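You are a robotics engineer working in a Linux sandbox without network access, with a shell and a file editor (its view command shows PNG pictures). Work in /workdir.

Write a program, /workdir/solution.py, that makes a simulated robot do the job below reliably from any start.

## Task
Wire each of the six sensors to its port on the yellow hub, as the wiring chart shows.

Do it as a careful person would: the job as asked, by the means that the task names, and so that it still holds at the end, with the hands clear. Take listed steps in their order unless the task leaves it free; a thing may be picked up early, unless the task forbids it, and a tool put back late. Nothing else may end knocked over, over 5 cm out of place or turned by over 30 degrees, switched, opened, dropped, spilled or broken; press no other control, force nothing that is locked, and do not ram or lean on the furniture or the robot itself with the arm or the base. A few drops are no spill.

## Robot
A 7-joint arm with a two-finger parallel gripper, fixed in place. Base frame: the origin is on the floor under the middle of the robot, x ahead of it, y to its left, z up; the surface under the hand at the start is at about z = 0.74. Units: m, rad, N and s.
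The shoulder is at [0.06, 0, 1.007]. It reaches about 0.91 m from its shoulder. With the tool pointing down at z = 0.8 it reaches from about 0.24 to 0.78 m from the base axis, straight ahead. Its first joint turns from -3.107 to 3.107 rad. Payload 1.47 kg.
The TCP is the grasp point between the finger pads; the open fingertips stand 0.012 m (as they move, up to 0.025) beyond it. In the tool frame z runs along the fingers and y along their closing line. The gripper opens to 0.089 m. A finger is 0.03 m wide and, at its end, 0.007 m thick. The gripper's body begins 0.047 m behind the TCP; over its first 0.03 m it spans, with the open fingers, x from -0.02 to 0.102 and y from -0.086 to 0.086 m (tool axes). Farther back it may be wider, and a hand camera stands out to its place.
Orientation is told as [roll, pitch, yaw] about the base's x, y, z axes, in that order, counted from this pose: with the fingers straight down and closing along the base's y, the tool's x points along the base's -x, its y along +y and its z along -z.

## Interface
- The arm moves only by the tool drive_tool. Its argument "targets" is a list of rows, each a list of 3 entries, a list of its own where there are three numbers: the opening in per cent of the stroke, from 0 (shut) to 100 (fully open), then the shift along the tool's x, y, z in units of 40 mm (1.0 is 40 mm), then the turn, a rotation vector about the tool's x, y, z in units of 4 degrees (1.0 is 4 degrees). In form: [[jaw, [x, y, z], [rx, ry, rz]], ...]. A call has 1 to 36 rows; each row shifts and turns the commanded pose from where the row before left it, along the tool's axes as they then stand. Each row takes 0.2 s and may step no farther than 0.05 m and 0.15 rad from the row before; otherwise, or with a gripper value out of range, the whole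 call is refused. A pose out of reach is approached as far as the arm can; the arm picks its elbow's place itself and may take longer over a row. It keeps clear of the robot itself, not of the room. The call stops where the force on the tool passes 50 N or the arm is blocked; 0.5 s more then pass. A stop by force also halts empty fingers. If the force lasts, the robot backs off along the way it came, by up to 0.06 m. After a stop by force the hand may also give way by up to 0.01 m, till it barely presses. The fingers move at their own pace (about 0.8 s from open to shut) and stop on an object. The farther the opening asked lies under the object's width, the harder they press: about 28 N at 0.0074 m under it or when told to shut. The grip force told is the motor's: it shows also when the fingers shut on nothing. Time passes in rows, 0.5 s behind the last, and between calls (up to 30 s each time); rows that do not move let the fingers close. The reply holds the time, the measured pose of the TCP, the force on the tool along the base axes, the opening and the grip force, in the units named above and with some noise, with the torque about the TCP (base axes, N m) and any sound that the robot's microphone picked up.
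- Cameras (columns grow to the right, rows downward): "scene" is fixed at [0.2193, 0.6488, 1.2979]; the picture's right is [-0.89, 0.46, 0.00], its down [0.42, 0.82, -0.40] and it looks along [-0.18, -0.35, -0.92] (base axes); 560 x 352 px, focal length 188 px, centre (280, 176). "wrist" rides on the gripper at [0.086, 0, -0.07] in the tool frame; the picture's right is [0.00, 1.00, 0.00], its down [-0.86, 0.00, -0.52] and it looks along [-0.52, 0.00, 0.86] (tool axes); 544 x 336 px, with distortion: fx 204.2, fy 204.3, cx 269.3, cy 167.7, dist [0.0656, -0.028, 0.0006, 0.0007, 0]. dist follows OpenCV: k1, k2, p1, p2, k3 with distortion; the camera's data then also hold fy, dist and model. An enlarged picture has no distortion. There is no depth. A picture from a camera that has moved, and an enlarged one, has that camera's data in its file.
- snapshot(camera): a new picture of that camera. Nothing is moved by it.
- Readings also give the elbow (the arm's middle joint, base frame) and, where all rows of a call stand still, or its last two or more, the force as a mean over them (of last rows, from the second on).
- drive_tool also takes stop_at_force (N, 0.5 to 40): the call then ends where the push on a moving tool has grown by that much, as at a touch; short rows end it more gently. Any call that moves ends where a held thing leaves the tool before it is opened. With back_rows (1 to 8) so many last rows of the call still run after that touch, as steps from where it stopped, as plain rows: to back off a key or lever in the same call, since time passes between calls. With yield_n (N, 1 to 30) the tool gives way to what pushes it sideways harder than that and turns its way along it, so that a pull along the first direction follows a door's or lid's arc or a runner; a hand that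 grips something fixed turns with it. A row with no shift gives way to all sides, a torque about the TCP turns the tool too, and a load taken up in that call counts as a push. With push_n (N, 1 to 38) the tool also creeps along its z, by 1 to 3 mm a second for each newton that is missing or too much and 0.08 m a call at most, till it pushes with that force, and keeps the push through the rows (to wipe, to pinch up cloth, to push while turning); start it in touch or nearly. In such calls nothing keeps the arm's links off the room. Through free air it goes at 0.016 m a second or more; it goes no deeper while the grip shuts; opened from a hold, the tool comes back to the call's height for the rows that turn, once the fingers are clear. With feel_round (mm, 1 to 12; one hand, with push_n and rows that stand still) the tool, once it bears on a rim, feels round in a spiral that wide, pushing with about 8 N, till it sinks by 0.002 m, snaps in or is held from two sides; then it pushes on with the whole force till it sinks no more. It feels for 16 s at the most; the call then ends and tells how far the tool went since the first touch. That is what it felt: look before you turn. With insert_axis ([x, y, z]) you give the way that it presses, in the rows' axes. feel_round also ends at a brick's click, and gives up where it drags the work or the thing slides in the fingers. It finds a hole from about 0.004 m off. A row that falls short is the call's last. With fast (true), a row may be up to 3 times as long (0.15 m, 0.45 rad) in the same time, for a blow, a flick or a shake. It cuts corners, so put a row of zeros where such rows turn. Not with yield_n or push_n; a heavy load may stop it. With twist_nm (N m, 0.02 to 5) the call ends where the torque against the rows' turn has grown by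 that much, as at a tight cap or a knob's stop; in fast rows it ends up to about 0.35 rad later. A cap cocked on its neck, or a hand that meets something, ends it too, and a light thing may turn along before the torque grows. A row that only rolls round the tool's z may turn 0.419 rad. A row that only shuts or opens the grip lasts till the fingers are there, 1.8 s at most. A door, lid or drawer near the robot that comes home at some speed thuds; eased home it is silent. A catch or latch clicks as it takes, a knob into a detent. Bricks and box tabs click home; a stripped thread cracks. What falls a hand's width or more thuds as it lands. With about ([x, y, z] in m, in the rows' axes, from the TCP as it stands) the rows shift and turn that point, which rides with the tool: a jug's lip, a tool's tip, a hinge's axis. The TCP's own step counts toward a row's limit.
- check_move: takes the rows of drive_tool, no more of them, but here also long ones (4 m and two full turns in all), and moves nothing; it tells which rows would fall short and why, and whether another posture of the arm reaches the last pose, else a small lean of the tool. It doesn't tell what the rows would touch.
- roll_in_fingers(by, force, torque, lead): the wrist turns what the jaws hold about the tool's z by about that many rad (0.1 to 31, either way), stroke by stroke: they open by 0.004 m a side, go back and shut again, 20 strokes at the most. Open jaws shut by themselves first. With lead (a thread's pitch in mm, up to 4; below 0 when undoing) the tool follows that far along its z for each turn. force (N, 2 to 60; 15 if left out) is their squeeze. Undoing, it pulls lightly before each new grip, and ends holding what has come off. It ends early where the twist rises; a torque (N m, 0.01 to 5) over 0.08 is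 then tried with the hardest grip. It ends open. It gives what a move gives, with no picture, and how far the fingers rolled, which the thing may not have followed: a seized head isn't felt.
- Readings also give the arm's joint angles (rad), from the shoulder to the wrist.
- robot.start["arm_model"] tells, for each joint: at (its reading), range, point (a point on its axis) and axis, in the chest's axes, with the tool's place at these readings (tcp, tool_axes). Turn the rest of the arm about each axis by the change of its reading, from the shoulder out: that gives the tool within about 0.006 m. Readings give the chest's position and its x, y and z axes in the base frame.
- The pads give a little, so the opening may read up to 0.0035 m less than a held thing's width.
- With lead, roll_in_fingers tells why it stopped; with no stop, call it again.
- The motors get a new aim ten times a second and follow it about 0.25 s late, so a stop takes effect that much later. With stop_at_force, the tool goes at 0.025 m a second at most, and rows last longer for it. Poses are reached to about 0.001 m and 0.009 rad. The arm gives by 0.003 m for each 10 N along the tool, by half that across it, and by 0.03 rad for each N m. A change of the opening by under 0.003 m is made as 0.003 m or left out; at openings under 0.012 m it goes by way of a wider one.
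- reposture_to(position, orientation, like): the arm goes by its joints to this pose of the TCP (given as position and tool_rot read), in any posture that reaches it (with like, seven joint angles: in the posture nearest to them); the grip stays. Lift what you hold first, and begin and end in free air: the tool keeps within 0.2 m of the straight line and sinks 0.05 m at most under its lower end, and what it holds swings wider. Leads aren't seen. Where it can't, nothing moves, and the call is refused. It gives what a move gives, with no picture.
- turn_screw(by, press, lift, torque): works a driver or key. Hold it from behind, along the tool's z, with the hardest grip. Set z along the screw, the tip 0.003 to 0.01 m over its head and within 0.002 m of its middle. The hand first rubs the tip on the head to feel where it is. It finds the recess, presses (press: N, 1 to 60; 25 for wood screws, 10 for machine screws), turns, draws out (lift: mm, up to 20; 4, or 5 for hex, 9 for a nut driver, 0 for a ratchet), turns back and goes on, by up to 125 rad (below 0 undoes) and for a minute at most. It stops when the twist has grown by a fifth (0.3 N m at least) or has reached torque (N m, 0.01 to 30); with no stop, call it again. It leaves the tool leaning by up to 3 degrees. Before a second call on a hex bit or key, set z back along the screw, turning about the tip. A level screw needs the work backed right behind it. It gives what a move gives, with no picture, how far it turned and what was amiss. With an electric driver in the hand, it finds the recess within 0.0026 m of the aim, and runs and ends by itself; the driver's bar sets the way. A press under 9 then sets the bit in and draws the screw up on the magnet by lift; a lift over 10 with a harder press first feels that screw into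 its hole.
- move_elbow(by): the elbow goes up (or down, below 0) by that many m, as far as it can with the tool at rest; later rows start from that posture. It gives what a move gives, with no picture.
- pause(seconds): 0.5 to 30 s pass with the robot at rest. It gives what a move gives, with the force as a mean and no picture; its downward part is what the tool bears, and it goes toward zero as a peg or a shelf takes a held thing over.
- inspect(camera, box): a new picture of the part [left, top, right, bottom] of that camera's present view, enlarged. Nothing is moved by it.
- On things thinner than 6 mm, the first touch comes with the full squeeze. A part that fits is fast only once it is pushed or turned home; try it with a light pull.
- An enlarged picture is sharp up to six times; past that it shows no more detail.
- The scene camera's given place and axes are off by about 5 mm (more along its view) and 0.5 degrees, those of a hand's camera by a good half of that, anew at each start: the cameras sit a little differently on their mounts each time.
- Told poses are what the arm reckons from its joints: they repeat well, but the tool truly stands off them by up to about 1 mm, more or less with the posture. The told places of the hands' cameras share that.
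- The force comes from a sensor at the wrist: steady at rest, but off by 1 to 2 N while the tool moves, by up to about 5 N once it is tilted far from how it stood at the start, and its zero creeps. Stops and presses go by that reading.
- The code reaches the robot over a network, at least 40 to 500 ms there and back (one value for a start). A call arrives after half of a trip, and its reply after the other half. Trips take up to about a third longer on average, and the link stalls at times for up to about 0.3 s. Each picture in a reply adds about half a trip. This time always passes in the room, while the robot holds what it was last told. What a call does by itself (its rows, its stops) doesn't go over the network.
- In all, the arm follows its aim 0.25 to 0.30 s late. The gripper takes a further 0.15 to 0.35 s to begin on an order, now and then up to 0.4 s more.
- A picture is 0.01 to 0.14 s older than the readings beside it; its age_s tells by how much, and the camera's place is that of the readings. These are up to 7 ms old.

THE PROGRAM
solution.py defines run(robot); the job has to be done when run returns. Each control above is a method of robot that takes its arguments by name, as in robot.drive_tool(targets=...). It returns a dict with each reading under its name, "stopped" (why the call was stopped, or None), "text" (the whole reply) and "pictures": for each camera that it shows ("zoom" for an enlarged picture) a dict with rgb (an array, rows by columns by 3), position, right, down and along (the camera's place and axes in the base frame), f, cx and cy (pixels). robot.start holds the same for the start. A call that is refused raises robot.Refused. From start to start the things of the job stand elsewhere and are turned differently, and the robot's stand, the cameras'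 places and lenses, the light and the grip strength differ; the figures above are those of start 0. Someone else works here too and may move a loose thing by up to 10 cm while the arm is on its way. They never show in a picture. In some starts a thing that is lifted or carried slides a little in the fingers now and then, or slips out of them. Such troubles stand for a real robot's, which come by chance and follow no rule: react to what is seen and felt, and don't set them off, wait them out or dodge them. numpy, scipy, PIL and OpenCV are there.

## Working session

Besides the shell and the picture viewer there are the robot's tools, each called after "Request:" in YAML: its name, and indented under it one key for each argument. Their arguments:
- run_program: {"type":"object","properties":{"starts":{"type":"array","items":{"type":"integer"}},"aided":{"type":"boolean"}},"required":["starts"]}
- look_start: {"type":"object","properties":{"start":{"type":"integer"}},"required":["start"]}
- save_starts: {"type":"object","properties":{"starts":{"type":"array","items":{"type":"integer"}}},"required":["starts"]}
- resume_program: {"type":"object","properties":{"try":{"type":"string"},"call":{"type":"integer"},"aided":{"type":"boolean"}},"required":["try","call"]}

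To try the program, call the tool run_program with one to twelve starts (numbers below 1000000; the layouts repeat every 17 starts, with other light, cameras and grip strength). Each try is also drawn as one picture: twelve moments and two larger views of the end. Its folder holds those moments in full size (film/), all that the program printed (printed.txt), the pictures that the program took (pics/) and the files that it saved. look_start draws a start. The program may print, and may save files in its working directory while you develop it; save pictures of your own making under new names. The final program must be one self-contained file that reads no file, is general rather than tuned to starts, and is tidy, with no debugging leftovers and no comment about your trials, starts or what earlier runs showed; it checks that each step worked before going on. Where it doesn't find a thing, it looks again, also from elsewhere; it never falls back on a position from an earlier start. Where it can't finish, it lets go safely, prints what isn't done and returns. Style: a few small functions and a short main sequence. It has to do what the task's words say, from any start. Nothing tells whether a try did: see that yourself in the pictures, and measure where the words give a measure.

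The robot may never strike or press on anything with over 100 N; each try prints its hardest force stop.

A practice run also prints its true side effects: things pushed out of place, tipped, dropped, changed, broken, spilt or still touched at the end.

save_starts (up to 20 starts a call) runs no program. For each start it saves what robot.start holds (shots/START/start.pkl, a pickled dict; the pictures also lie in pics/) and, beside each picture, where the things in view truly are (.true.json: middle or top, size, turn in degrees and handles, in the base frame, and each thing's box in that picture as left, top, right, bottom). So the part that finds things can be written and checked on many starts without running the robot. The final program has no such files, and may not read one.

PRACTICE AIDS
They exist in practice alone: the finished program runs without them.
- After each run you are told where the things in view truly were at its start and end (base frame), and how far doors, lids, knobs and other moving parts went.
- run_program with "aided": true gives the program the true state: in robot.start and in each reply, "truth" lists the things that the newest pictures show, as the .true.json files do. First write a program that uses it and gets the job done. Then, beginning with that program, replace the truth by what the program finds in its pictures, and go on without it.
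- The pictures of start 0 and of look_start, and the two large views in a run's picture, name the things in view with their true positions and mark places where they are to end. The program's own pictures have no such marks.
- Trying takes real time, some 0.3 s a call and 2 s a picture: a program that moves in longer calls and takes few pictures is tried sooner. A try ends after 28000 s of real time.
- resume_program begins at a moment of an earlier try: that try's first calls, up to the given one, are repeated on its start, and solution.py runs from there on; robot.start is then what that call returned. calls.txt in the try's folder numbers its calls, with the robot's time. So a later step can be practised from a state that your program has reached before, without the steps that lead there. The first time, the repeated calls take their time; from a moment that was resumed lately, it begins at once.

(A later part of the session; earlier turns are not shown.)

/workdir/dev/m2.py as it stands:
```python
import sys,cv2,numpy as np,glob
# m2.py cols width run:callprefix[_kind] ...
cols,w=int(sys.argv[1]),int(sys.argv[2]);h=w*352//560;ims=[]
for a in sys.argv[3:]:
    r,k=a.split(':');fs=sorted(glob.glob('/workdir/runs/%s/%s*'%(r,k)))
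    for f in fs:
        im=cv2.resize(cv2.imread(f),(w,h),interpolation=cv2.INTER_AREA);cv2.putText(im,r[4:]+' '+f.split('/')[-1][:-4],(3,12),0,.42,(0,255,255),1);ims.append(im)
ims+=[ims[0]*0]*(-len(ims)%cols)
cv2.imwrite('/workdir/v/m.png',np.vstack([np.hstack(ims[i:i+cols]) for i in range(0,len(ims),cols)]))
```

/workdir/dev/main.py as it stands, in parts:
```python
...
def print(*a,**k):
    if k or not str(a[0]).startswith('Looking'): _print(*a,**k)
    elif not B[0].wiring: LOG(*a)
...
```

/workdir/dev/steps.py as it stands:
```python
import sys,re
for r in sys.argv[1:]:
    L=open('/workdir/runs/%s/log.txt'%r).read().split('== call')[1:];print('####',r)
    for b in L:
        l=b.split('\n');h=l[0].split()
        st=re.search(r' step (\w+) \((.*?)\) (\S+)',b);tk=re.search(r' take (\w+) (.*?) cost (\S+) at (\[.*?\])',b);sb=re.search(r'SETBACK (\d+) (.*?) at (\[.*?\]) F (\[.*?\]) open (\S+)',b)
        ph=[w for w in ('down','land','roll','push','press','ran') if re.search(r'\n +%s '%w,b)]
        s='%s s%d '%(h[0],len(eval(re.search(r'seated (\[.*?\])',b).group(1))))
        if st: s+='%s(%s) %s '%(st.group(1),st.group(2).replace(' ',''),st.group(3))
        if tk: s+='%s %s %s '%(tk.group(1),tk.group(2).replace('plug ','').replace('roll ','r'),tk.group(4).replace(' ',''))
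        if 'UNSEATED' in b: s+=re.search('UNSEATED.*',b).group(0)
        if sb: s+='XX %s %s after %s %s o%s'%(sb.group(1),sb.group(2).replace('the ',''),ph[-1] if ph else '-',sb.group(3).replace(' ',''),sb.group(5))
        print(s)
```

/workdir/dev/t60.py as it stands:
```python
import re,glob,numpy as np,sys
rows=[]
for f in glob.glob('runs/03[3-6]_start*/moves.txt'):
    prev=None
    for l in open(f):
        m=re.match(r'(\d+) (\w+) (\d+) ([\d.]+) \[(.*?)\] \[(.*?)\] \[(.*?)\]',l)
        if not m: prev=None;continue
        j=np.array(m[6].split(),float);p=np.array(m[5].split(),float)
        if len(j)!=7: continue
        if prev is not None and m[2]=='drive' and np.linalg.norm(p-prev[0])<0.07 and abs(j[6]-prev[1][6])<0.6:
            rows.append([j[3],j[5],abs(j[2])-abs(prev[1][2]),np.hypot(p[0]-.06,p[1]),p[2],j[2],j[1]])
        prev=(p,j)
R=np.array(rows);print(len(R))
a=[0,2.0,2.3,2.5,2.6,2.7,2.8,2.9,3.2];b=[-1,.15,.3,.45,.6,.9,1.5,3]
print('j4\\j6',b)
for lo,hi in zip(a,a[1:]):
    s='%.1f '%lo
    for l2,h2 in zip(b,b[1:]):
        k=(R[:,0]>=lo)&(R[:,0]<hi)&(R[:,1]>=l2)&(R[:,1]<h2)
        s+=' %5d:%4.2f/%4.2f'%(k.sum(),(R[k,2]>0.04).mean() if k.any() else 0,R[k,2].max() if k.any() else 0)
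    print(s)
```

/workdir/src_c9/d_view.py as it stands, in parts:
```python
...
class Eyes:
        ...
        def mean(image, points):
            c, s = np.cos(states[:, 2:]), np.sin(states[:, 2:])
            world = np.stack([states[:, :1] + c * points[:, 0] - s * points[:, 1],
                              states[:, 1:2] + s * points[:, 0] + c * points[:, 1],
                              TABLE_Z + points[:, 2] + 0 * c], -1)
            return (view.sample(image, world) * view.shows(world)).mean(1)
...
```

```bash
cd /workdir && cat >> dev/t60.py <<'E'
d=R[:,0]-R[:,1]
low=R[:,4]<0.80
for lo,hi in zip([0,1.5,1.8,2.0,2.1,2.2,2.3,2.4,2.5,2.6],[1.5,1.8,2.0,2.1,2.2,2.3,2.4,2.5,2.6,4]):
    k=(d>=lo)&(d<hi);print(lo,k.sum(),(R[k,2]>0.04).mean().round(2),R[k,2].max().round(2),'low',(k&low).sum(),R[k&low,2].max(initial=0).round(2))
k=low&(R[:,2]>0.04);print(R[k].round(2))
E
python3 dev/t60.py | tail -n +11
```

```text
0 5286 0.03 0.44 low 878 0.18
1.5 839 0.07 1.61 low 345 0.74
1.8 502 0.08 0.24 low 249 0.08
2.0 216 0.09 0.27 low 115 0.07
2.1 156 0.1 0.13 low 75 0.07
2.2 141 0.09 0.19 low 68 0.03
2.3 105 0.1 0.48 low 58 0.12
2.4 57 0.14 0.17 low 36 0.05
2.5 31 0.19 0.43 low 24 0.06
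2.6 31 0.26 0.5 low 15 0.5
[[ 2.59  0.28  0.05  0.42  0.79  0.17  0.1 ]
 [ 2.48  0.45  0.04  0.46  0.79 -0.51  0.24]
 [ 2.19  0.78  0.04  0.45  0.77 -0.14  0.38]
 [ 2.8  -0.49  0.5   0.43  0.79  1.85 -0.69]
 [ 2.58  0.5   0.07  0.38  0.79  0.85  0.09]
 [ 2.31  0.56  0.04  0.46  0.79  0.53  0.29]
 [ 2.54  0.45  0.05  0.39  0.77  0.32  0.16]
 [ 2.21  0.79  0.16  0.45  0.78  0.39  0.36]
 [ 2.45  0.33  0.04  0.46  0.79  0.16  0.2 ]
 [ 2.54  0.44  0.06  0.39  0.77  0.28  0.16]
 [ 2.38  0.37  0.06  0.46  0.77 -0.56  0.33]
 [ 2.39  0.48  0.08  0.45  0.79  0.44  0.23]
 [ 2.48  0.5   0.06  0.43  0.79  0.86  0.21]
 [ 2.37  0.46  0.04  0.46  0.79 -0.34  0.24]
 [ 2.4   0.58  0.04  0.43  0.79 -0.65  0.21]
 [ 2.67  0.23  0.05  0.4   0.79  0.14  0.04]
 [ 2.24  0.63  0.06  0.47  0.78  0.56  0.36]
 [ 2.23  0.45  0.05  0.5   0.77 -0.37  0.4 ]
 [ 2.29  0.51  0.05  0.46  0.77  0.11  0.32]
 [ 1.84  1.11  0.06  0.49  0.79  0.16  0.56]
 [ 2.26  0.46  0.04  0.5   0.79 -0.33  0.32]
 [ 1.    0.96  0.04  0.73  0.79 -0.28  1.07]
 [ 2.31  0.75  0.06  0.4   0.77  0.21  0.28]
 [ 2.62  0.22  0.05  0.4   0.78 -0.13  0.1 ]
 [ 2.1   0.83  0.04  0.46  0.78  0.2   0.39]
 [ 2.77 -0.5   0.36  0.44  0.78  2.06 -0.74]
 [ 2.44  0.46  0.06  0.47  0.78  0.07  0.26]
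 [ 2.43  0.26  0.07  0.47  0.79  0.42  0.26]
 [ 2.05  0.82  0.1   0.49  0.78  0.31  0.45]
 [ 2.15  1.    0.06  0.45  0.79  0.8   0.45]
 [ 2.83  0.2   0.5   0.34  0.77  1.21 -0.09]
 [ 2.82  0.2   0.04  0.34  0.77  1.27 -0.08]
 [ 2.8   0.22  0.06  0.34  0.77  1.33 -0.05]
 [ 2.46  0.44  0.05  0.42  0.77  0.11  0.22]
 [ 2.55  0.5   0.04  0.39  0.78 -0.65  0.12]
 [ 2.52  0.65  0.05  0.42  0.77  0.06  0.22]
 [ 2.38  0.63  0.05  0.42  0.78 -0.14  0.21]
 [ 2.35  0.56  0.04  0.44  0.78 -0.14  0.24]
 [ 2.4   0.62  0.3   0.45  0.77  1.94 -0.7 ]
 [ 2.55  0.12  0.05  0.44  0.78  0.29  0.2 ]
 [ 2.75  0.21  0.06  0.35  0.78 -0.58 -0.02]
 [ 2.89  0.25  0.13  0.32  0.77 -0.44 -0.12]
 [ 2.91  0.53  0.12  0.3   0.79  0.55 -0.27]
 [ 2.36  0.42  0.06  0.49  0.79  0.28  0.28]
 [ 2.13  0.72  0.04  0.49  0.78  0.8   0.51]
 [ 2.43  0.43  0.07  0.44  0.77 -0.09  0.22]
 [ 2.45  0.68  0.74  0.39  0.78 -1.3   0.8 ]
 [ 2.19  0.72  0.09  0.46  0.78  0.3   0.35]
 [ 2.3   0.64  0.04  0.45  0.79 -0.65  0.32]
 [ 2.8   0.3   0.05  0.34  0.78 -1.82 -0.78]
 [ 2.21  0.66  0.12  0.47  0.78  0.26  0.34]
 [ 1.42  1.17  0.18  0.59  0.79  0.35  0.84]
 [ 2.63  0.54  0.05  0.36  0.78 -0.46  0.07]]
```

```bash
cd /workdir && for r in 036_start42 036_start40 036_start41 036_start48; do echo $r; python3 dev/steps.py $r; done
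```

```text
036_start42
#### 036_start42
50 s0 plug_in(3,7) 2.7 yellow w8 r1.60 [56,367,30] 
117 s1 plug_in(7,3) 0.8 yellow w8 r1.60 [-191,223,29] 
204 s2 plug_in(2,10) 3.2 white w8 r0.15 [57,-62,50] 
262 s3 straighten(10,2) 1.9 white w14 r1.60 [-116,-216,27] 
313 s3 plug_in(10,2) 0.9 white w8 r1.58 [-164,-261,28] XX 322 cord caught after down [-150,-232,139] o8.0
390 s3 straighten(10,2) 1.8 white w14 r1.67 [-162,-272,27] 
445 s3 plug_in(10,2) 1.8 white w8 r1.66 [-165,-249,25] 
533 s4 plug_in(1,6) 3.8 red w8 r1.53 [26,-341,28] 
594 s5 bring_over(6,1) 2.5 red cord 52 [-87,226,78] 
634 s5 straighten(6,1) 4.2 red w8 r1.11 [-170,215,49] XX 640 fingers did not close on thing after - [-170,215,50] o0.0
704 s5 plug_in(1,6) 4.5 red w14 r0.00 [0,56,85] 
780 s5 plug_in(6,1) 0.3 red w8 r1.00 [-132,257,34] 
863 s6 plug_in(4,11) 0.0 purple w8 r1.53 [-210,224,31] 
931 s7 bring_over(11,4) 3.1 purple cord 40 [38,-17,71] 
974 s7 bring_over(11,4) 3.2 purple cord 40 [-75,-181,104] 
1016 s7 straighten(11,4) 2.7 purple w14 r0.25 [-123,-180,31] XX 1027 cord caught after down [-121,-177,72] o14.1
1095 s7 bring_over(11,4) 3.5 purple cord 42 [-88,-221,98] 
1137 s7 straighten(11,4) 3.1 purple w8 r-1.64 [-115,-227,38] 
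1182 s7 straighten(11,4) 2.1 purple w14 r-1.65 [-160,-293,25] 
1232 s7 plug_in(11,4) 0.4 purple w8 r1.69 [-145,-328,24] 
1318 s8 plug_in(0,8) 5.1 green w8 r1.60 [129,-164,25] 
1375 s9 bring_over(8,0) 2.5 green cord 52 [-109,231,69] 
1413 s9 straighten(8,0) 1.6 green w14 r1.60 [-153,208,24] 
1451 s9 plug_in(8,0) 0.3 green w8 r1.64 [-169,318,25] 
1536 s10 plug_in(5,9) 5.1 black w8 r1.62 [168,70,26] XX 1587 plug did not click in after press [-3,-92,170] o0.0
1648 s10 plug_in(5,9) 5.3 XX 1661 plug did not click in after - [-3,-94,169] o0.0
1722 s10 plug_in(5,9) 6.7 XX 1735 plug did not click in after - [-4,-93,169] o0.0
1796 s10 lay_plug() 8.7 black w14 r-0.00 [15,-89,84] 
1867 s10 plug_in(5,9) 5.9 black w8 r1.54 [151,6,29] XX 1919 plug did not click in after press [-2,-92,173] o0.0
1979 s10 lay_out() 8.7 black cord 52 [-61,-125,86] 
2050 s10 lay_plug() 7.1 black w14 r-1.44 [205,-2,23] 
2124 s10 plug_in(5,9) 7.2 black w8 r-1.62 [135,37,31] UNSEATED {5}
2192 s10 plug_in(5,9) 6.5 black w8 r1.40 [-16,-105,75] XX 2246 plug did not click in after press [-3,-92,171] o0.0
2307 s10 plug_in(5,9) 8.5 XX 2319 plug did not click in after - [-2,-92,172] o0.0
2381 s10 lay_plug() 9.1 black w8 r0.60 [-26,-100,85] 
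2453 s10 lay_out() 7.7 black cord 12 [165,-66,31] 
2523 s10 plug_in(5,9) 5.7 black w8 r1.51 [129,33,31] 
2582 s11 plug_in(5,9) 0.9 black w8 r0.35 [-25,-102,86] XX 2632 plug did not click in after press [-2,-92,170] o0.0
2694 s10 plug_in(5,9) 4.2 XX 2707 plug did not click in after - [-3,-93,169] o0.0
2768 s10 lay_plug() 6.4 black w8 r-0.01 [-25,-99,90] 
2839 s10 
036_start40
#### 036_start40
48 s0 plug_in(3,7) -1.6 yellow w8 r1.53 [35,344,26] 
115 s1 plug_in(3,7) 0.3 yellow w14 r0.00 [0,-18,85] 
194 s1 bring_over(7,3) 2.4 yellow cord 52 [-212,18,25] 
245 s1 plug_in(7,3) 0.3 yellow w8 r-1.03 [-163,131,31] 
331 s2 plug_in(2,10) -0.8 green w8 r-1.65 [132,-33,25] 
396 s3 plug_in(10,2) 2.0 green w8 r1.56 [-110,-109,25] 
485 s4 plug_in(1,6) 1.7 white w8 r1.62 [118,337,25] 
547 s5 plug_in(6,1) 0.4 white w8 r1.54 [-131,195,28] 
635 s6 plug_in(4,11) 3.7 purple w8 r1.62 [27,-318,29] XX 645 plug is not well in hand after land [40,-82,151] o7.5
710 s6 plug_in(4,11) -0.9 purple w8 r1.49 [143,-50,32] 
771 s7 straighten(11,4) 1.6 purple w14 r1.63 [-107,-276,27] 
818 s7 straighten(11,4) 1.8 purple w14 r-2.55 [-193,-278,39] 
863 s7 bring_over(11,4) 4.5 purple cord 54 [-152,-262,25] 
907 s7 bring_over(11,4) 3.0 purple cord 54 [-114,-36,37] 
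948 s7 plug_in(11,4) 1.0 purple w8 r1.79 [-211,-243,34] 
1037 s8 lay_plug() 7.0 red w8 r1.52 [133,-360,27] 
1110 s8 plug_in(0,8) 5.2 red w8 r1.49 [123,-93,31] 
1168 s9 straighten(8,0) 3.3 red w8 r-1.59 [-129,168,28] XX 1173 fingers met something after - [-129,166,36] o22.4
1238 s9 straighten(8,0) 4.7 red w8 r-1.54 [-133,173,26] XX 1242 plug is on another lead after - [-140,167,85] o22.1
1306 s9 plug_in(0,8) 4.5 red w14 r0.00 [0,92,85] 
1356 s9 straighten(8,0) 2.9 red w8 r-1.46 [-131,141,31] 
1402 s9 straighten(8,0) 1.8 red w14 r2.54 [-162,306,37] 
1443 s9 plug_in(8,0) 1.6 red w8 r1.38 [-169,299,40] 
1564 s10 lay_out() 7.6 black cord 56 [42,46,58] 
1636 s10 plug_in(5,9) 5.4 black w8 r-1.51 [161,187,36] XX 1647 cord caught after roll [52,-75,69] o8.1
1713 s10 lay_out() 9.3 black cord 56 [-79,-153,95] 
1785 s10 lay_plug() 7.2 black w14 r1.57 [158,49,28] XX 1786 hand was stopped on its way after - [204,34,171] o26.0
1848 s10 lay_plug() 7.6 black w14 r1.69 [113,-182,28] XX 1853 fingers met something after - [114,-183,36] o25.5
1916 s10 plug_in(5,9) 7.9 black w8 r1.57 [136,25,25] XX 1921 fingers met something after - [137,25,38] o31.7
1985 s10 lay_out() 8.0 black cord 12 [119,-141,44] 
2057 s10 lay_plug() 7.4 black w14 r1.84 [172,203,31] XX 2066 thing slipped out after down [100,-32,470] o0.0
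2127 s10 plug_in(5,9) 7.1 black w14 r0.25 [196,70,36] XX 2168 plug did not find socket after press [11,-89,102] o14.0
2233 s10 None() inf XX 2233 nothing is seen that can be taken after - [134,370,190] o88.4
2295 s10 lay_out() 13.6 black cord 60 [102,158,155] XX 2302 fingers did not close on thing after - [88,158,164] o0.0
2363 s10 lay_out() 13.2 black cord 60 [107,-49,171] XX 2369 fingers did not close on thing after - [102,-46,172] o0.0
2431 s10 lay_out() 13.5 black cord 44 [104,51,157] XX 2437 fingers did not close on thing after - [98,51,159] o0.0
2498 s10 plug_in(5,9) 8.1 black w8 r-1.63 [0,1,122] XX 2502 plug is not where it was after - [-7,13,180] o22.1
2564 s10 None() inf XX 2564 nothing is seen that can be taken after - [133,343,188] o88.9
2627 s10 lay_out() 13.7 black cord 38 [103,25,156] XX 2631 cord is not where it was after - [102,26,215] o15.6
2692 s10 lay_out() 13.8 black cord 54 [96,-1,159] XX 2696 cord is not where it was after - [79,0,217] o15.6
2757 s10 lay_out() 13.9 black cord 54 [101,128,151] XX 2763 fingers did not close on thing after - [89,128,155] o0.0
2824 s10 None() inf XX 2824 nothing is seen that can be taken after - [131,-369,190] o88.9
2885 s10 None() inf XX 2885 nothing is seen that can be taken after - [-48,-305,189] o88.9
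2947 s10 None() inf XX 2947 nothing is seen that can be taken after - [131,345,190] o88.9
3009 s10 None() inf XX 3009 nothing is seen that can be taken after - [133,-369,190] o88.9
3072 s10 None() inf XX 3072 nothing is seen that can be taken after - [-214,-334,198] o88.9
3133 s10 lay_out() 14.5 black cord 56 [107,94,163] XX 3137 cord is not where it was after - [106,95,224] o16.4
3198 s10 None() inf XX 3198 nothing is seen that can be taken after - [133,370,190] o88.9
3260 s10 
036_start41
#### 036_start41
49 s0 plug_in(3,7) 1.4 green w8 r1.51 [171,-32,25] XX 50 hand was stopped on its way after - [172,-76,195] o21.6
113 s0 plug_in(3,7) 1.5 white w8 r1.64 [40,359,25] 
176 s1 straighten(7,3) 1.5 white w14 r1.57 [-101,54,24] 
225 s1 plug_in(7,3) 0.6 white w8 r-1.59 [-175,201,29] 
312 s2 plug_in(2,10) 2.6 green w8 r1.52 [171,-32,26] XX 313 hand was stopped on its way after - [175,-92,170] o22.5
373 s2 plug_in(2,10) 1.3 red w8 r1.77 [0,-331,31] 
460 s3 plug_in(10,2) 1.0 red w8 r-1.17 [-111,-148,32] 
551 s4 plug_in(1,6) 1.8 purple w8 r1.56 [62,-379,26] 
610 s5 straighten(6,1) 2.2 purple w8 r1.62 [-211,186,26] 
658 s5 plug_in(6,1) 0.8 purple w8 r1.25 [-156,328,28] XX 693 cord caught after press [-32,274,99] o8.0
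757 s5 plug_in(1,6) 4.8 purple w14 r0.00 [0,56,85] 
832 s5 plug_in(6,1) 0.9 purple w8 r1.47 [-177,246,33] 
921 s6 lay_plug() 3.4 green w14 r1.63 [153,-113,27] 
993 s6 plug_in(4,11) 2.4 green w8 r0.64 [224,-59,38] XX 1036 plug did not click in after press [-1,-56,176] o0.0
1096 s6 plug_in(4,11) 5.3 green w8 r-0.18 [-113,-159,49] 
1150 s7 plug_in(4,11) 0.3 green w8 r0.00 [-24,-57,89] 
1203 s7 bring_over(11,4) 4.9 green cord 50 [-129,-164,51] 
1245 s7 straighten(11,4) 4.0 green w8 r-1.66 [-127,-154,24] 
1293 s7 straighten(11,4) 3.4 green w8 r-1.74 [-159,-177,26] 
1341 s7 straighten(11,4) 3.8 green w8 r-1.52 [-125,-273,26] 
1389 s7 plug_in(11,4) 0.3 green w8 r-1.45 [-178,-264,24] 
1479 s8 lay_out() 9.7 yellow cord 12 [113,81,29] 
1549 s8 plug_in(0,8) 7.5 yellow w8 r-1.80 [114,219,24] 
1605 s9 plug_in(8,0) 1.5 yellow w8 r1.35 [-150,288,40] XX 1618 plug did not turn after roll [26,-112,98] o3.6
1683 s9 plug_in(8,0) 1.0 yellow w8 r-1.77 [-131,241,24] 
1775 s10 lay_out() 8.0 black cord 18 [77,53,51] 
1845 s10 plug_in(5,9) 6.5 black w8 r1.69 [139,23,30] XX 1859 plug did not turn after roll [26,-155,108] o0.0
1922 s10 lay_out() 5.2 black cord 58 [-16,-330,54] 
1992 s10 plug_in(5,9) 7.0 black w8 r1.57 [171,-197,33] XX 2009 plug did not turn after roll [27,-183,112] o0.0
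2072 s10 lay_plug() 4.5 black w8 r0.96 [-69,-337,35] 
2149 s10 lay_plug() 7.4 black w8 r1.77 [133,47,26] 
2221 s10 pull_aside() 1.0 red cord 28 [-12,-102,96] XX 2225 cord is not where it was after - [2,-114,153] o15.5
2286 s10 plug_in(5,9) 6.2 black w8 r1.63 [140,105,25] 
2342 s11 bring_over(9,5) 4.7 black cord 24 [-98,-108,32] 
2382 s11 bring_over(9,5) 3.8 black cord 32 [-108,-143,94] 
2420 s11 bring_over(9,5) 4.3 black cord 44 [-106,-166,57] 
2460 s11 straighten(9,5) 2.5 black w8 r0.34 [-173,-221,50] XX 2466 fingers did not close on thing after - [-173,-222,48] o3.2
2530 s11 straighten(9,5) 2.8 black w14 r0.19 [-191,-202,25] 
2574 s11 plug_in(9,5) 0.8 black w8 r1.62 [-124,-311,27] XX 2590 plug did not turn after roll [28,-157,109] o0.0
2654 s11 bring_over(9,5) 3.8 black cord 40 [-43,-214,87] 
2693 s11 bring_over(9,5) 4.3 black cord 40 [-115,-207,105] 
2731 s11 bring_over(9,5) 5.3 black cord 50 [-32,-120,106] XX 2738 cord caught after down [-33,-119,110] o3.2
2802 s11 bring_over(9,5) 5.3 black cord 32 [-100,-204,132] 
2840 s11 
036_start48
#### 036_start48
49 s0 plug_in(2,10) 0.1 purple w8 r1.79 [67,-343,31] 
114 s1 plug_in(10,2) 0.3 purple w8 r1.62 [-103,-79,26] 
203 s2 lay_plug() 2.4 yellow w14 r1.77 [20,334,25] 
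277 s2 plug_in(3,7) 3.6 white w8 r1.52 [106,341,26] 
341 s3 bring_over(7,3) 2.6 white cord 46 [-5,82,86] 
388 s3 straighten(7,3) 1.5 white w14 r-1.53 [-198,142,24] 
439 s3 plug_in(7,3) 0.3 white w8 r-1.58 [-109,222,28] XX 458 plug has turned in fingers after push [-22,206,114] o8.0
522 s3 bring_over(7,3) 4.7 white cord 52 [-99,186,83] 
569 s3 plug_in(7,3) 1.8 white w8 r-1.76 [-186,180,27] 
658 s4 lay_out() 4.4 yellow cord 54 [183,79,46] 
728 s4 plug_in(1,6) 3.7 green w8 r0.04 [98,-76,56] 
781 s5 bring_over(6,1) 3.2 green cord 56 [-93,218,69] 
822 s5 bring_over(6,1) 2.8 green cord 50 [-170,201,41] XX 827 fingers met something after - [-169,202,58] o15.6
888 s5 bring_over(6,1) 3.2 green cord 56 [-188,227,46] 
928 s5 straighten(6,1) 3.1 green w8 r-1.79 [-176,214,28] XX 933 fingers met something after - [-174,214,37] o22.4
995 s5 plug_in(6,1) 3.9 green w8 r-1.78 [-179,213,24] XX 1009 plug did not turn after roll [27,183,110] o3.6
1073 s5 straighten(6,1) 4.2 green w8 r-1.60 [-178,207,25] 
1117 s5 straighten(6,1) 3.7 green w8 r-1.48 [-141,278,29] XX 1128 cord caught after down [-127,257,69] o8.0
1192 s5 straighten(6,1) 2.7 green w14 r-1.78 [-120,221,30] 
1237 s5 plug_in(6,1) 0.6 green w8 r-1.49 [-178,254,26] 
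1334 s6 plug_in(4,11) 3.4 black w14 r-0.00 [75,77,51] 
1408 s7 plug_in(4,11) 0.3 black w8 r0.00 [-24,-57,89] 
1461 s7 straighten(11,4) 1.6 black w14 r-1.60 [-155,-182,25] 
1508 s7 plug_in(11,4) 0.8 black w8 r1.74 [-189,-281,25] 
1600 s8 lay_out() 8.0 yellow cord 54 [183,141,45] 
1669 s8 lay_plug() 7.0 yellow w14 r1.71 [117,79,24] XX 1670 hand was stopped on its way after - [123,50,171] o26.0
1731 s8 lay_plug() 8.3 yellow w14 r1.73 [117,80,24] XX 1732 hand was stopped on its way after - [123,49,170] o25.6
1791 s8 pull_aside() 0.5 white cord 32 [5,109,73] UNSEATED {1}
1858 s7 bring_over(1,6) 2.8 green cord 52 [-241,192,49] 
1905 s7 straighten(1,6) 1.5 green w14 r-1.61 [-210,155,25] 
1954 s7 plug_in(1,6) 0.4 green w8 r-1.71 [-127,30,25] XX 1986 plug is not well in hand after press [-26,55,82] o3.2
2049 s7 straighten(1,6) 2.3 green w8 r-1.03 [-109,115,34] 
2102 s7 plug_in(1,6) 0.6 green w8 r-1.56 [-95,9,30] 
2188 s8 plug_in(0,8) 5.5 yellow w8 r1.82 [142,64,31] 
2247 s9 straighten(8,0) 2.4 yellow w8 r1.29 [-111,7,28] 
2294 s9 plug_in(8,0) 1.1 yellow w8 r1.52 [-150,354,29] XX 2307 thing slipped out after down [-145,341,68] o0.0
2370 s9 straighten(8,0) 1.8 yellow w14 r1.56 [-167,336,26] 
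2412 s9 plug_in(8,0) 0.6 yellow w8 r1.57 [-124,362,26] 
2499 s10 lay_out() 10.7 red cord 48 [-49,253,74] 
2569 s10 lay_plug() 6.9 red w14 r1.68 [165,149,29] 
2642 s10 plug_in(5,9) 5.5 red w8 r-1.40 [123,-176,27] XX 2676 cord caught after press [-30,-102,98] o8.0
2739 s10 lay_out() 4.9 red cord 52 [-70,-227,68] 
2808 s10 lay_plug() 7.4 red w8 r1.66 [132,43,26] 
2879 s10 
```

```bash
cd /workdir && for a in 1536 1648 1867 2124 2523 2582; do awk -v a=$a '/^== call/{p=($3==a)} p' runs/036_start42/log.txt | cut -c1-330; done; ls runs/036_start42 | tr '\n' ' ' | cut -c1-100; ls runs/036_start42/d15[5-9]* runs/036_start42/d16*
```

```text
== call 1536 t=2456 real 3646 seated [0, 1, 2, 3, 4, 6, 7, 8, 10, 11] views 38 plugs 12 b2:0.79 p2:0.71 y2:0.61 g2:0.61 r2:0.57 w2:0.16
 step plug_in (5, 9) 5.1
 take black plug w8 roll 1.62 cost 0.3 at [168, 70, 26] z [ 0.04  0.01 -1.  ]
  colours [-0.9 -0.9  1.3 -0.9 -1.  -0.9]
  down 1545 F [-0.2 -0.3 -0.1] open 8.0 depth [4.8 5.6]
 land 1547 [-180, -60, 0] -> [42, -314, 150]
  held 1549 found 0.72 tip moved [-0.2 -0.4  2.2] roll 1.55 pitch 0.01 x 23.9 depth [6.1 6. ] open 8.0
 roll 1549 wall [20, -289] roll 1.55
 push 1553 socket 5 heading 0.00
  held 1555 found 0.70 tip moved [-4.7  1.3  1.6] roll -0.01 pitch -0.12 x 23.9 depth [5.5 6.9] open 8.0
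  held 1557 found 0.80 tip moved [ 0.2 -0.   0.2] roll 0.01 pitch -0.11 x 23.8 depth [5.2 6.6] open 8.0
  press False -0.2:0 4.0:0 5.7:7(-2,-1|0.5,-0.7) 7.9:11(-3,-2|0.1,-0.4) 9.9:18 11.3:24 10.5:2
  held 1565 found 0.84 tip moved [ 0.1  0.  -1. ] roll -0.00 pitch -0.09 x 23.3 depth [6.1 7.2] open 8.0
 home 1567 5
   call 1576  ['heard: snap'] [-1.2  0.2 23.2] open 0.0000
  cap True 0.5:0 4.6:0 8.9:2(-0,-0|0.7,0.1) 9.2:10(-2,-0|1.2,0.4) 9.8:17 10.7:23 9.7:6
  cap False 4.1:0 OFF [-1.2  0.1 -4.1] joints [ 0.4   0.23 -0.29  2.11  0.09  0.81  0.05] 4.7:0 8.7:3(-1,-0|0.9,0.2) 8.6:10(-1,-1|2.0,-0.3) 9.8:15 11.7:20 12.0:28 12.2:36 11.7:7
 SETBACK 1587 the plug did not click in at [-3, -92, 170] F [-0.2 -0.2 -0.2] open 0.0
== call 1648 t=2651 real 3989 seated [0, 1, 2, 3, 4, 6, 7, 8, 10, 11] views 38 plugs 12 g2:0.69 p2:0.70 y2:0.56 r2:0.59 b2:0.48 w2:0.10
 step plug_in (5, 9) 5.3
 home 1648 5
  cap False -0.3:0 5.2:-0 10.5:-0(0,0|0.7,-0.2) 11.0:7(-1,-1|1.4,0.4) 11.1:14 11.3:22 11.8:27 12.0:36 10.2:13
 SETBACK 1661 the plug did not click in at [-3, -94, 169] F [-0.2 -0.1 -0.1] open 0.0
== call 1867 t=2942 real 4418 seated [0, 1, 2, 3, 4, 6, 7, 8, 10, 11] views 38 plugs 12 b2:0.71 p2:0.73 y2:0.61 g2:0.52 r2:0.52 w2:0.13
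 step plug_in (5, 9) 5.9
 take black plug w8 roll 1.54 cost 0.4 at [151, 6, 29] z [ 0.17 -0.1  -0.98]
  colours [-0.8 -0.8  1.2 -0.8 -0.7 -0.8]
  down 1879 F [-0.3 -0.6 -0.3] open 8.0 depth [10.6 12.5]
 land 1880 [-180, -380, 0] -> [47, -168, 150]
  held 1882 found 0.74 tip moved [-0.1 -0.5 -0.4] roll 1.58 pitch -0.21 x 24.9 depth [10.7 13.2] open 7.7
 roll 1882 wall [20, -141] roll 1.58
 push 1886 socket 5 heading 0.00
  held 1888 found 0.62 tip moved [-4.7  1.2  0.6] roll 0.01 pitch -0.32 x 24.4 depth [ 9.4 13.2] open 7.7
  held 1890 found 0.73 tip moved [-0.3 -0.1  0. ] roll 0.02 pitch -0.32 x 24.2 depth [ 9.3 13.2] open 7.7
  press False 1.2:0 3.2:4 5.5:12(-7,-0|0.2,0.6) 7.4:16(-8,-1|0.4,-0.3) 9.7:19 10.9:28 9.6:2
  held 1898 found 0.84 tip moved [ 0.5 -0.4 -0.3] roll 0.04 pitch -0.29 x 23.7 depth [ 9.7 13.3] open 7.7
 home 1900 5
   call 1909  ['heard: snap'] [-1.3  1.2 19.9] open 0.0000
  cap True -0.1:0 4.6:-0 7.1:5(-0,1|1.0,-0.0) 7.9:11(-1,1|1.3,0.2) 9.6:16 12.1:20 11.3:5
  cap False 3.7:0 OFF [-2.   0.1 -3.7] joints [-0.24  0.23  0.37  2.12 -0.12  0.81  0.19] 4.9:-0 10.3:0(0,0|-0.4,-0.2) 11.1:7(-1,-1|2.2,0.4) 11.1:14 11.8:22 12.1:30 11.9:6
 SETBACK 1919 the plug did not click in at [-2, -92, 173] F [-0.4 -0.2 -0.1] open 0.0
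== call 2124 t=3385 real 5164 seated [0, 1, 2, 3, 4, 6, 7, 8, 10, 11] views 38 plugs 12 b2:0.84 p2:0.75 g2:0.68 y2:0.55 r2:0.57 w2:0.16
 step plug_in (5, 9) 7.2
 take black plug w8 roll -1.62 cost 0.4 at [135, 37, 31] z [-0.1  -0.17 -0.98]
  colours [-0.9 -0.9  1.2 -0.9 -0.8 -0.9]
  down 2136 F [-0.4 -0.2  0.1] open 8.0 depth [ 9.3 10.2]
 land 2137 [-180, -140, 0] -> [47, 124, 150]
  held 2139 found 0.71 tip moved [-0.3 -0.  -0.4] roll -1.55 pitch 0.14 x 23.0 depth [7.9 6.2] open 7.7
 roll 2139 wall [20, 100] roll -1.55
 push 2143 socket 5 heading 0.60
  held 2145 found 0.52 tip moved [ 0.1 -0.2 -0.5] roll -0.03 pitch 0.14 x 23.4 depth [8.  6.2] open 7.7
  held 2147 found 0.76 tip moved [-10.9  -0.6  -0.1] roll -0.02 pitch -0.14 x 22.6 depth [10.4 12.1] open 7.7
  held 2149 found 0.79 tip moved [-0.2  0.2 -0. ] roll -0.03 pitch -0.14 x 22.2 depth [10.4 12.1] open 7.7
   call 2156  ['heard: snap'] [-4.8 -3.7 19.3] open 0.0077
  press True 0.9:0 3.7:3 5.2:8(-1,-2|0.3,-0.2) 7.3:12(-2,-2|0.4,-0.2) 9.5:17 12.6:20 18.5:19 17.8:2
   call 2158 stopped in row 1: the force on the tool  ['heard: pop'] [-0.5 -0.4  0. ] open 0.0173
 UNSEATED {5}
== call 2523 t=4068 real 6309 seated [0, 1, 2, 3, 4, 6, 7, 8, 10, 11] views 38 plugs 12 b2:0.82 p2:0.75 y2:0.60 g2:0.60 r2:0.57 w2:0.23
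 step plug_in (5, 9) 5.7
 take black plug w8 roll 1.51 cost 0.4 at [129, 33, 31] z [ 0.08 -0.23 -0.97]
  colours [-0.9 -0.9  1.2 -0.9 -0.8 -0.9]
  down 2532 F [-0.7 -0.2 -0.2] open 8.0 depth [6.7 7.9]
 land 2533 [-180, -320, 0] -> [-76, 5, 150]
  held 2535 found 0.75 tip moved [ 0.1  0.1 -1.6] roll 1.45 pitch 0.12 x 23.1 depth [5.9 4.5] open 8.0
 roll 2535 wall [-50, -20] roll 1.45
 push 2539 socket 5 heading 0.75
  held 2541 found 0.66 tip moved [-10.7  -0.4   0.6] roll 0.02 pitch -0.18 x 23.1 depth [7.8 9.9] open 8.0
  held 2543 found 0.79 tip moved [-1.  -0.1  0.9] roll -0.00 pitch -0.17 x 22.0 depth [6.9 9. ] open 8.0
  held 2545 found 0.80 tip moved [ 0.7  0.4 -0.3] roll -0.01 pitch -0.17 x 22.5 depth [7.2 9.3] open 8.0
   call 2552  ['heard: snap'] [-4.7 -4.7 18.4] open 0.0077
  press True -0.5:0 4.1:2 7.1:7(-3,-2|1.1,-1.4) 8.6:13(-4,-4|1.1,-1.8) 10.3:18 13.4:19 20.6:18 20.3:1
== call 2582 t=4211 real 6551 seated [0, 1, 2, 3, 4, 5, 6, 7, 8, 10, 11] views 18 plugs 12 p2:0.71 y2:0.58 g2:0.61 r2:0.51 w2:0.18 b1:0.60
 FORCED 0.9
 step plug_in (5, 9) 0.9
 take black plug w8 roll 0.35 cost 0.5 at [-25, -102, 86] z [ 0.31 -0.21 -0.93]
  colours [ 0.2 -0.1  0.5 -0.2 -0.2 -0.2]
   call 2589  ['heard: pop'] [-0.3 -0.2 -0.2] open 0.0077
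  down 2589 F [-0.3 -0.2 -0.2] open 7.7 depth [ 8.2 10.6]
 land 2590 [-180, -360, 0] -> [-63, -33, 150]
  held 2592 found 0.73 tip moved [0.4 0.9 0.9] roll 0.34 pitch -0.20 x 23.9 depth [7.3 9.8] open 7.7
 roll 2592 wall [-50, -60] roll 0.34
 push 2596 socket 5 heading 0.30
  held 2598 found 0.75 tip moved [-1.8 -0.2 -1.9] roll -0.00 pitch -0.23 x 23.7 depth [10.  12.7] open 8.0
  held 2600 found 0.79 tip moved [ 0.  -0.   0.6] roll -0.01 pitch -0.22 x 23.4 depth [ 9.3 12. ] open 8.0
  press False -0.4:0 3.7:3 6.0:9(-4,-2|0.5,-0.1) 7.3:13(-6,-2|0.3,-0.3) 8.9:19 13.4:19 18.9:19 18.3:3
  held 2609 found 0.79 tip moved [ 1.5  0.5 -7.6] roll -0.02 pitch -0.13 x 21.8 depth [16.8 18.4] open 7.7
 home 2611 5
   call 2621  ['heard: snap'] [ 5.1  0.5 24. ] open 0.0000
   call 2622 stopped in row 1: the force on the tool  [] [-0.7  0.3  3.3] open 0.0000
  cap True 0.3:0 4.9:-0 7.0:4(0,0|2.2,0.1) 7.3:9(1,-1|2.2,0.2) 8.4:15 9.8:20 12.0:24 10.0:3
  cap False 2.2:0 OFF [-0.7  0.6 -2.2] joints [-0.05  0.22  0.18  2.12 -0.05  0.81  0.15] 4.4:0 9.5:1(-0,-0|-0.5,-0.3) 9.6:9(-2,-0|2.0,0.2) 9.7:15 10.0:23 11.2:26 11.3:35 10.6:10
 SETBACK 2632 the plug did not click in at [-2, -92, 170] F [0.  0.2 0.1] open 0.0
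calls.txt d0050_chart.jpg d0058_take.jpg d0061_held.jpg d0067_held.jpg d0069_held.jpg d0071_held.jpg
runs/036_start42/d1555_held.jpg
runs/036_start42/d1557_held.jpg
runs/036_start42/d1565_held.jpg
runs/036_start42/d1587_last.jpg
runs/036_start42/d1588_fail.jpg
runs/036_start42/d1589_fail.jpg
runs/036_start42/d1661_last.jpg
runs/036_start42/d1662_fail.jpg
runs/036_start42/d1663_fail.jpg
```

```bash
cd /workdir && grep -h "cap " runs/036_start42/log.txt | cut -c1-200 | head -8; echo; grep -h -B1 "cap " runs/036_start43/log.txt | grep -v '^--' | paste - - | cut -c1-200 | tail -13; python3 dev/m2.py 3 520 036_start42:d1565_held 036_start42:d1588_fail 036_start42:d1589_fail 036_start42:d1662_fail 036_start42:d1898_held 036_start42:d2609_held
```

```text
  cap True -0.1:0 5.8:0 7.0:6(-0,-1|0.9,1.4) 7.0:13(-1,-1|1.6,0.4) 7.5:18 8.5:25 12.6:27 12.3:7
  cap False 4.8:0 OFF [-1.6 -1.6 -4.8] joints [ 0.46  0.34 -0.07  1.96  0.02  0.86  0.38] 5.2:0 10.2:0(-0,-0|0.3,0.6) 12.4:5(0,1|0.3,0.7) 12.4:13 12.4:20 12.5:28 12.6:35 12.2:8
  cap True 0.5:0 4.6:0 8.9:2(-0,-0|0.7,0.1) 9.2:10(-2,-0|1.2,0.4) 9.8:17 10.7:23 9.7:6
  cap False 4.1:0 OFF [-1.2  0.1 -4.1] joints [ 0.4   0.23 -0.29  2.11  0.09  0.81  0.05] 4.7:0 8.7:3(-1,-0|0.9,0.2) 8.6:10(-1,-1|2.0,-0.3) 9.8:15 11.7:20 12.0:28 12.2:36 11.7:7
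  cap False -0.3:0 5.2:-0 10.5:-0(0,0|0.7,-0.2) 11.0:7(-1,-1|1.4,0.4) 11.1:14 11.3:22 11.8:27 12.0:36 10.2:13
  cap False 0.1:0 4.5:-0 9.2:1(0,0|0.2,-0.5) 9.3:8(-1,-1|0.7,-0.0) 9.4:15 10.9:20 10.8:27 11.0:34 10.4:10
  cap True -0.1:0 4.6:-0 7.1:5(-0,1|1.0,-0.0) 7.9:11(-1,1|1.3,0.2) 9.6:16 12.1:20 11.3:5
  cap False 3.7:0 OFF [-2.   0.1 -3.7] joints [-0.24  0.23  0.37  2.12 -0.12  0.81  0.19] 4.9:-0 10.3:0(0,0|-0.4,-0.2) 11.1:7(-1,-1|2.2,0.4) 11.1:14 11.8:22 12.1:30 11.9:6

  cap False -0.7:0 4.8:-0 10.1:0(0,-0|-0.5,0.1) 12.2:5(-1,-1|1.1,0.8) 12.4:12 12.5:19 12.6:27 12.6:34 12.5:8	 home 1850 6
  cap False -0.1:0 5.3:0 9.8:0(0,0|-0.2,0.7) 12.5:5(-1,-0|0.4,1.2) 12.4:12 12.6:18 12.7:26 12.7:32 12.4:7	 home 1863 7
  cap False 0.2:0 4.9:0 9.5:0(0,-0|-0.3,0.1) 12.7:4(-1,-0|0.6,0.8) 12.8:11 12.8:18 12.8:25 12.8:33 12.6:8	 home 1876 8
  cap False -0.3:0 5.5:0 10.5:0(-0,-0|-0.2,-0.1) 12.8:5(-1,1|1.1,1.0) 12.9:13 12.9:21 13.0:28 13.1:35 12.4:8	 home 1889 0
  cap False 0.0:0 5.4:0 9.8:0(0,-0|0.4,-0.1) 12.2:5(0,-0|1.2,-0.5) 12.7:12 12.8:19 12.7:27 12.7:34 12.1:8	 home 1902 1
  cap False -0.1:0 4.7:0 10.8:-0(-0,0|0.2,-0.3) 12.7:3(0,-1|0.8,0.2) 12.6:13 12.7:21 12.7:29 12.6:5	 home 1914 2
  cap False -0.5:0 4.8:0 10.4:0(0,0|-0.1,0.5) 12.5:5(-1,0|0.8,-0.3) 12.5:13 12.5:21 12.6:29 12.7:4	 home 1926 3
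  cap False -0.3:0 5.4:0 10.4:0(0,-0|-0.5,-0.2) 12.6:6(-2,-1|0.5,-0.2) 12.6:15 12.5:22 12.5:31 12.7:4	 home 1938 4
  cap False -1.3:0 6.1:0 10.3:0(0,0|-0.1,-0.1) 12.6:5(-1,-0|0.5,-0.3) 12.6:13 12.8:22 12.8:30 12.6:4	 home 1950 5
  cap False 0.3:0 5.0:0 9.7:0(0,-0|0.9,-0.4) 12.5:4(-0,-1|0.7,0.2) 12.5:12 12.6:21 12.6:29 12.7:4	 home 1962 9
  cap False -1.0:0 5.3:0 10.2:0(0,0|0.3,-0.3) 12.5:6(-1,-0|0.9,-0.2) 12.6:13 12.6:21 12.8:29 12.7:6	 home 1974 10
  cap False 0.4:0 4.9:0 9.5:0(-0,-0|0.2,-0.4) 12.5:4(0,-0|0.4,-0.1) 12.6:11 12.6:19 12.6:26 12.7:33 12.4:8	 home 1987 11
  cap False 0.0:0 4.6:-0 10.3:-0(-0,0|0.6,-0.3) 12.6:4(-0,0|-0.1,0.4) 12.3:11 12.5:20 12.4:27 12.5:34 12.9:7	
```

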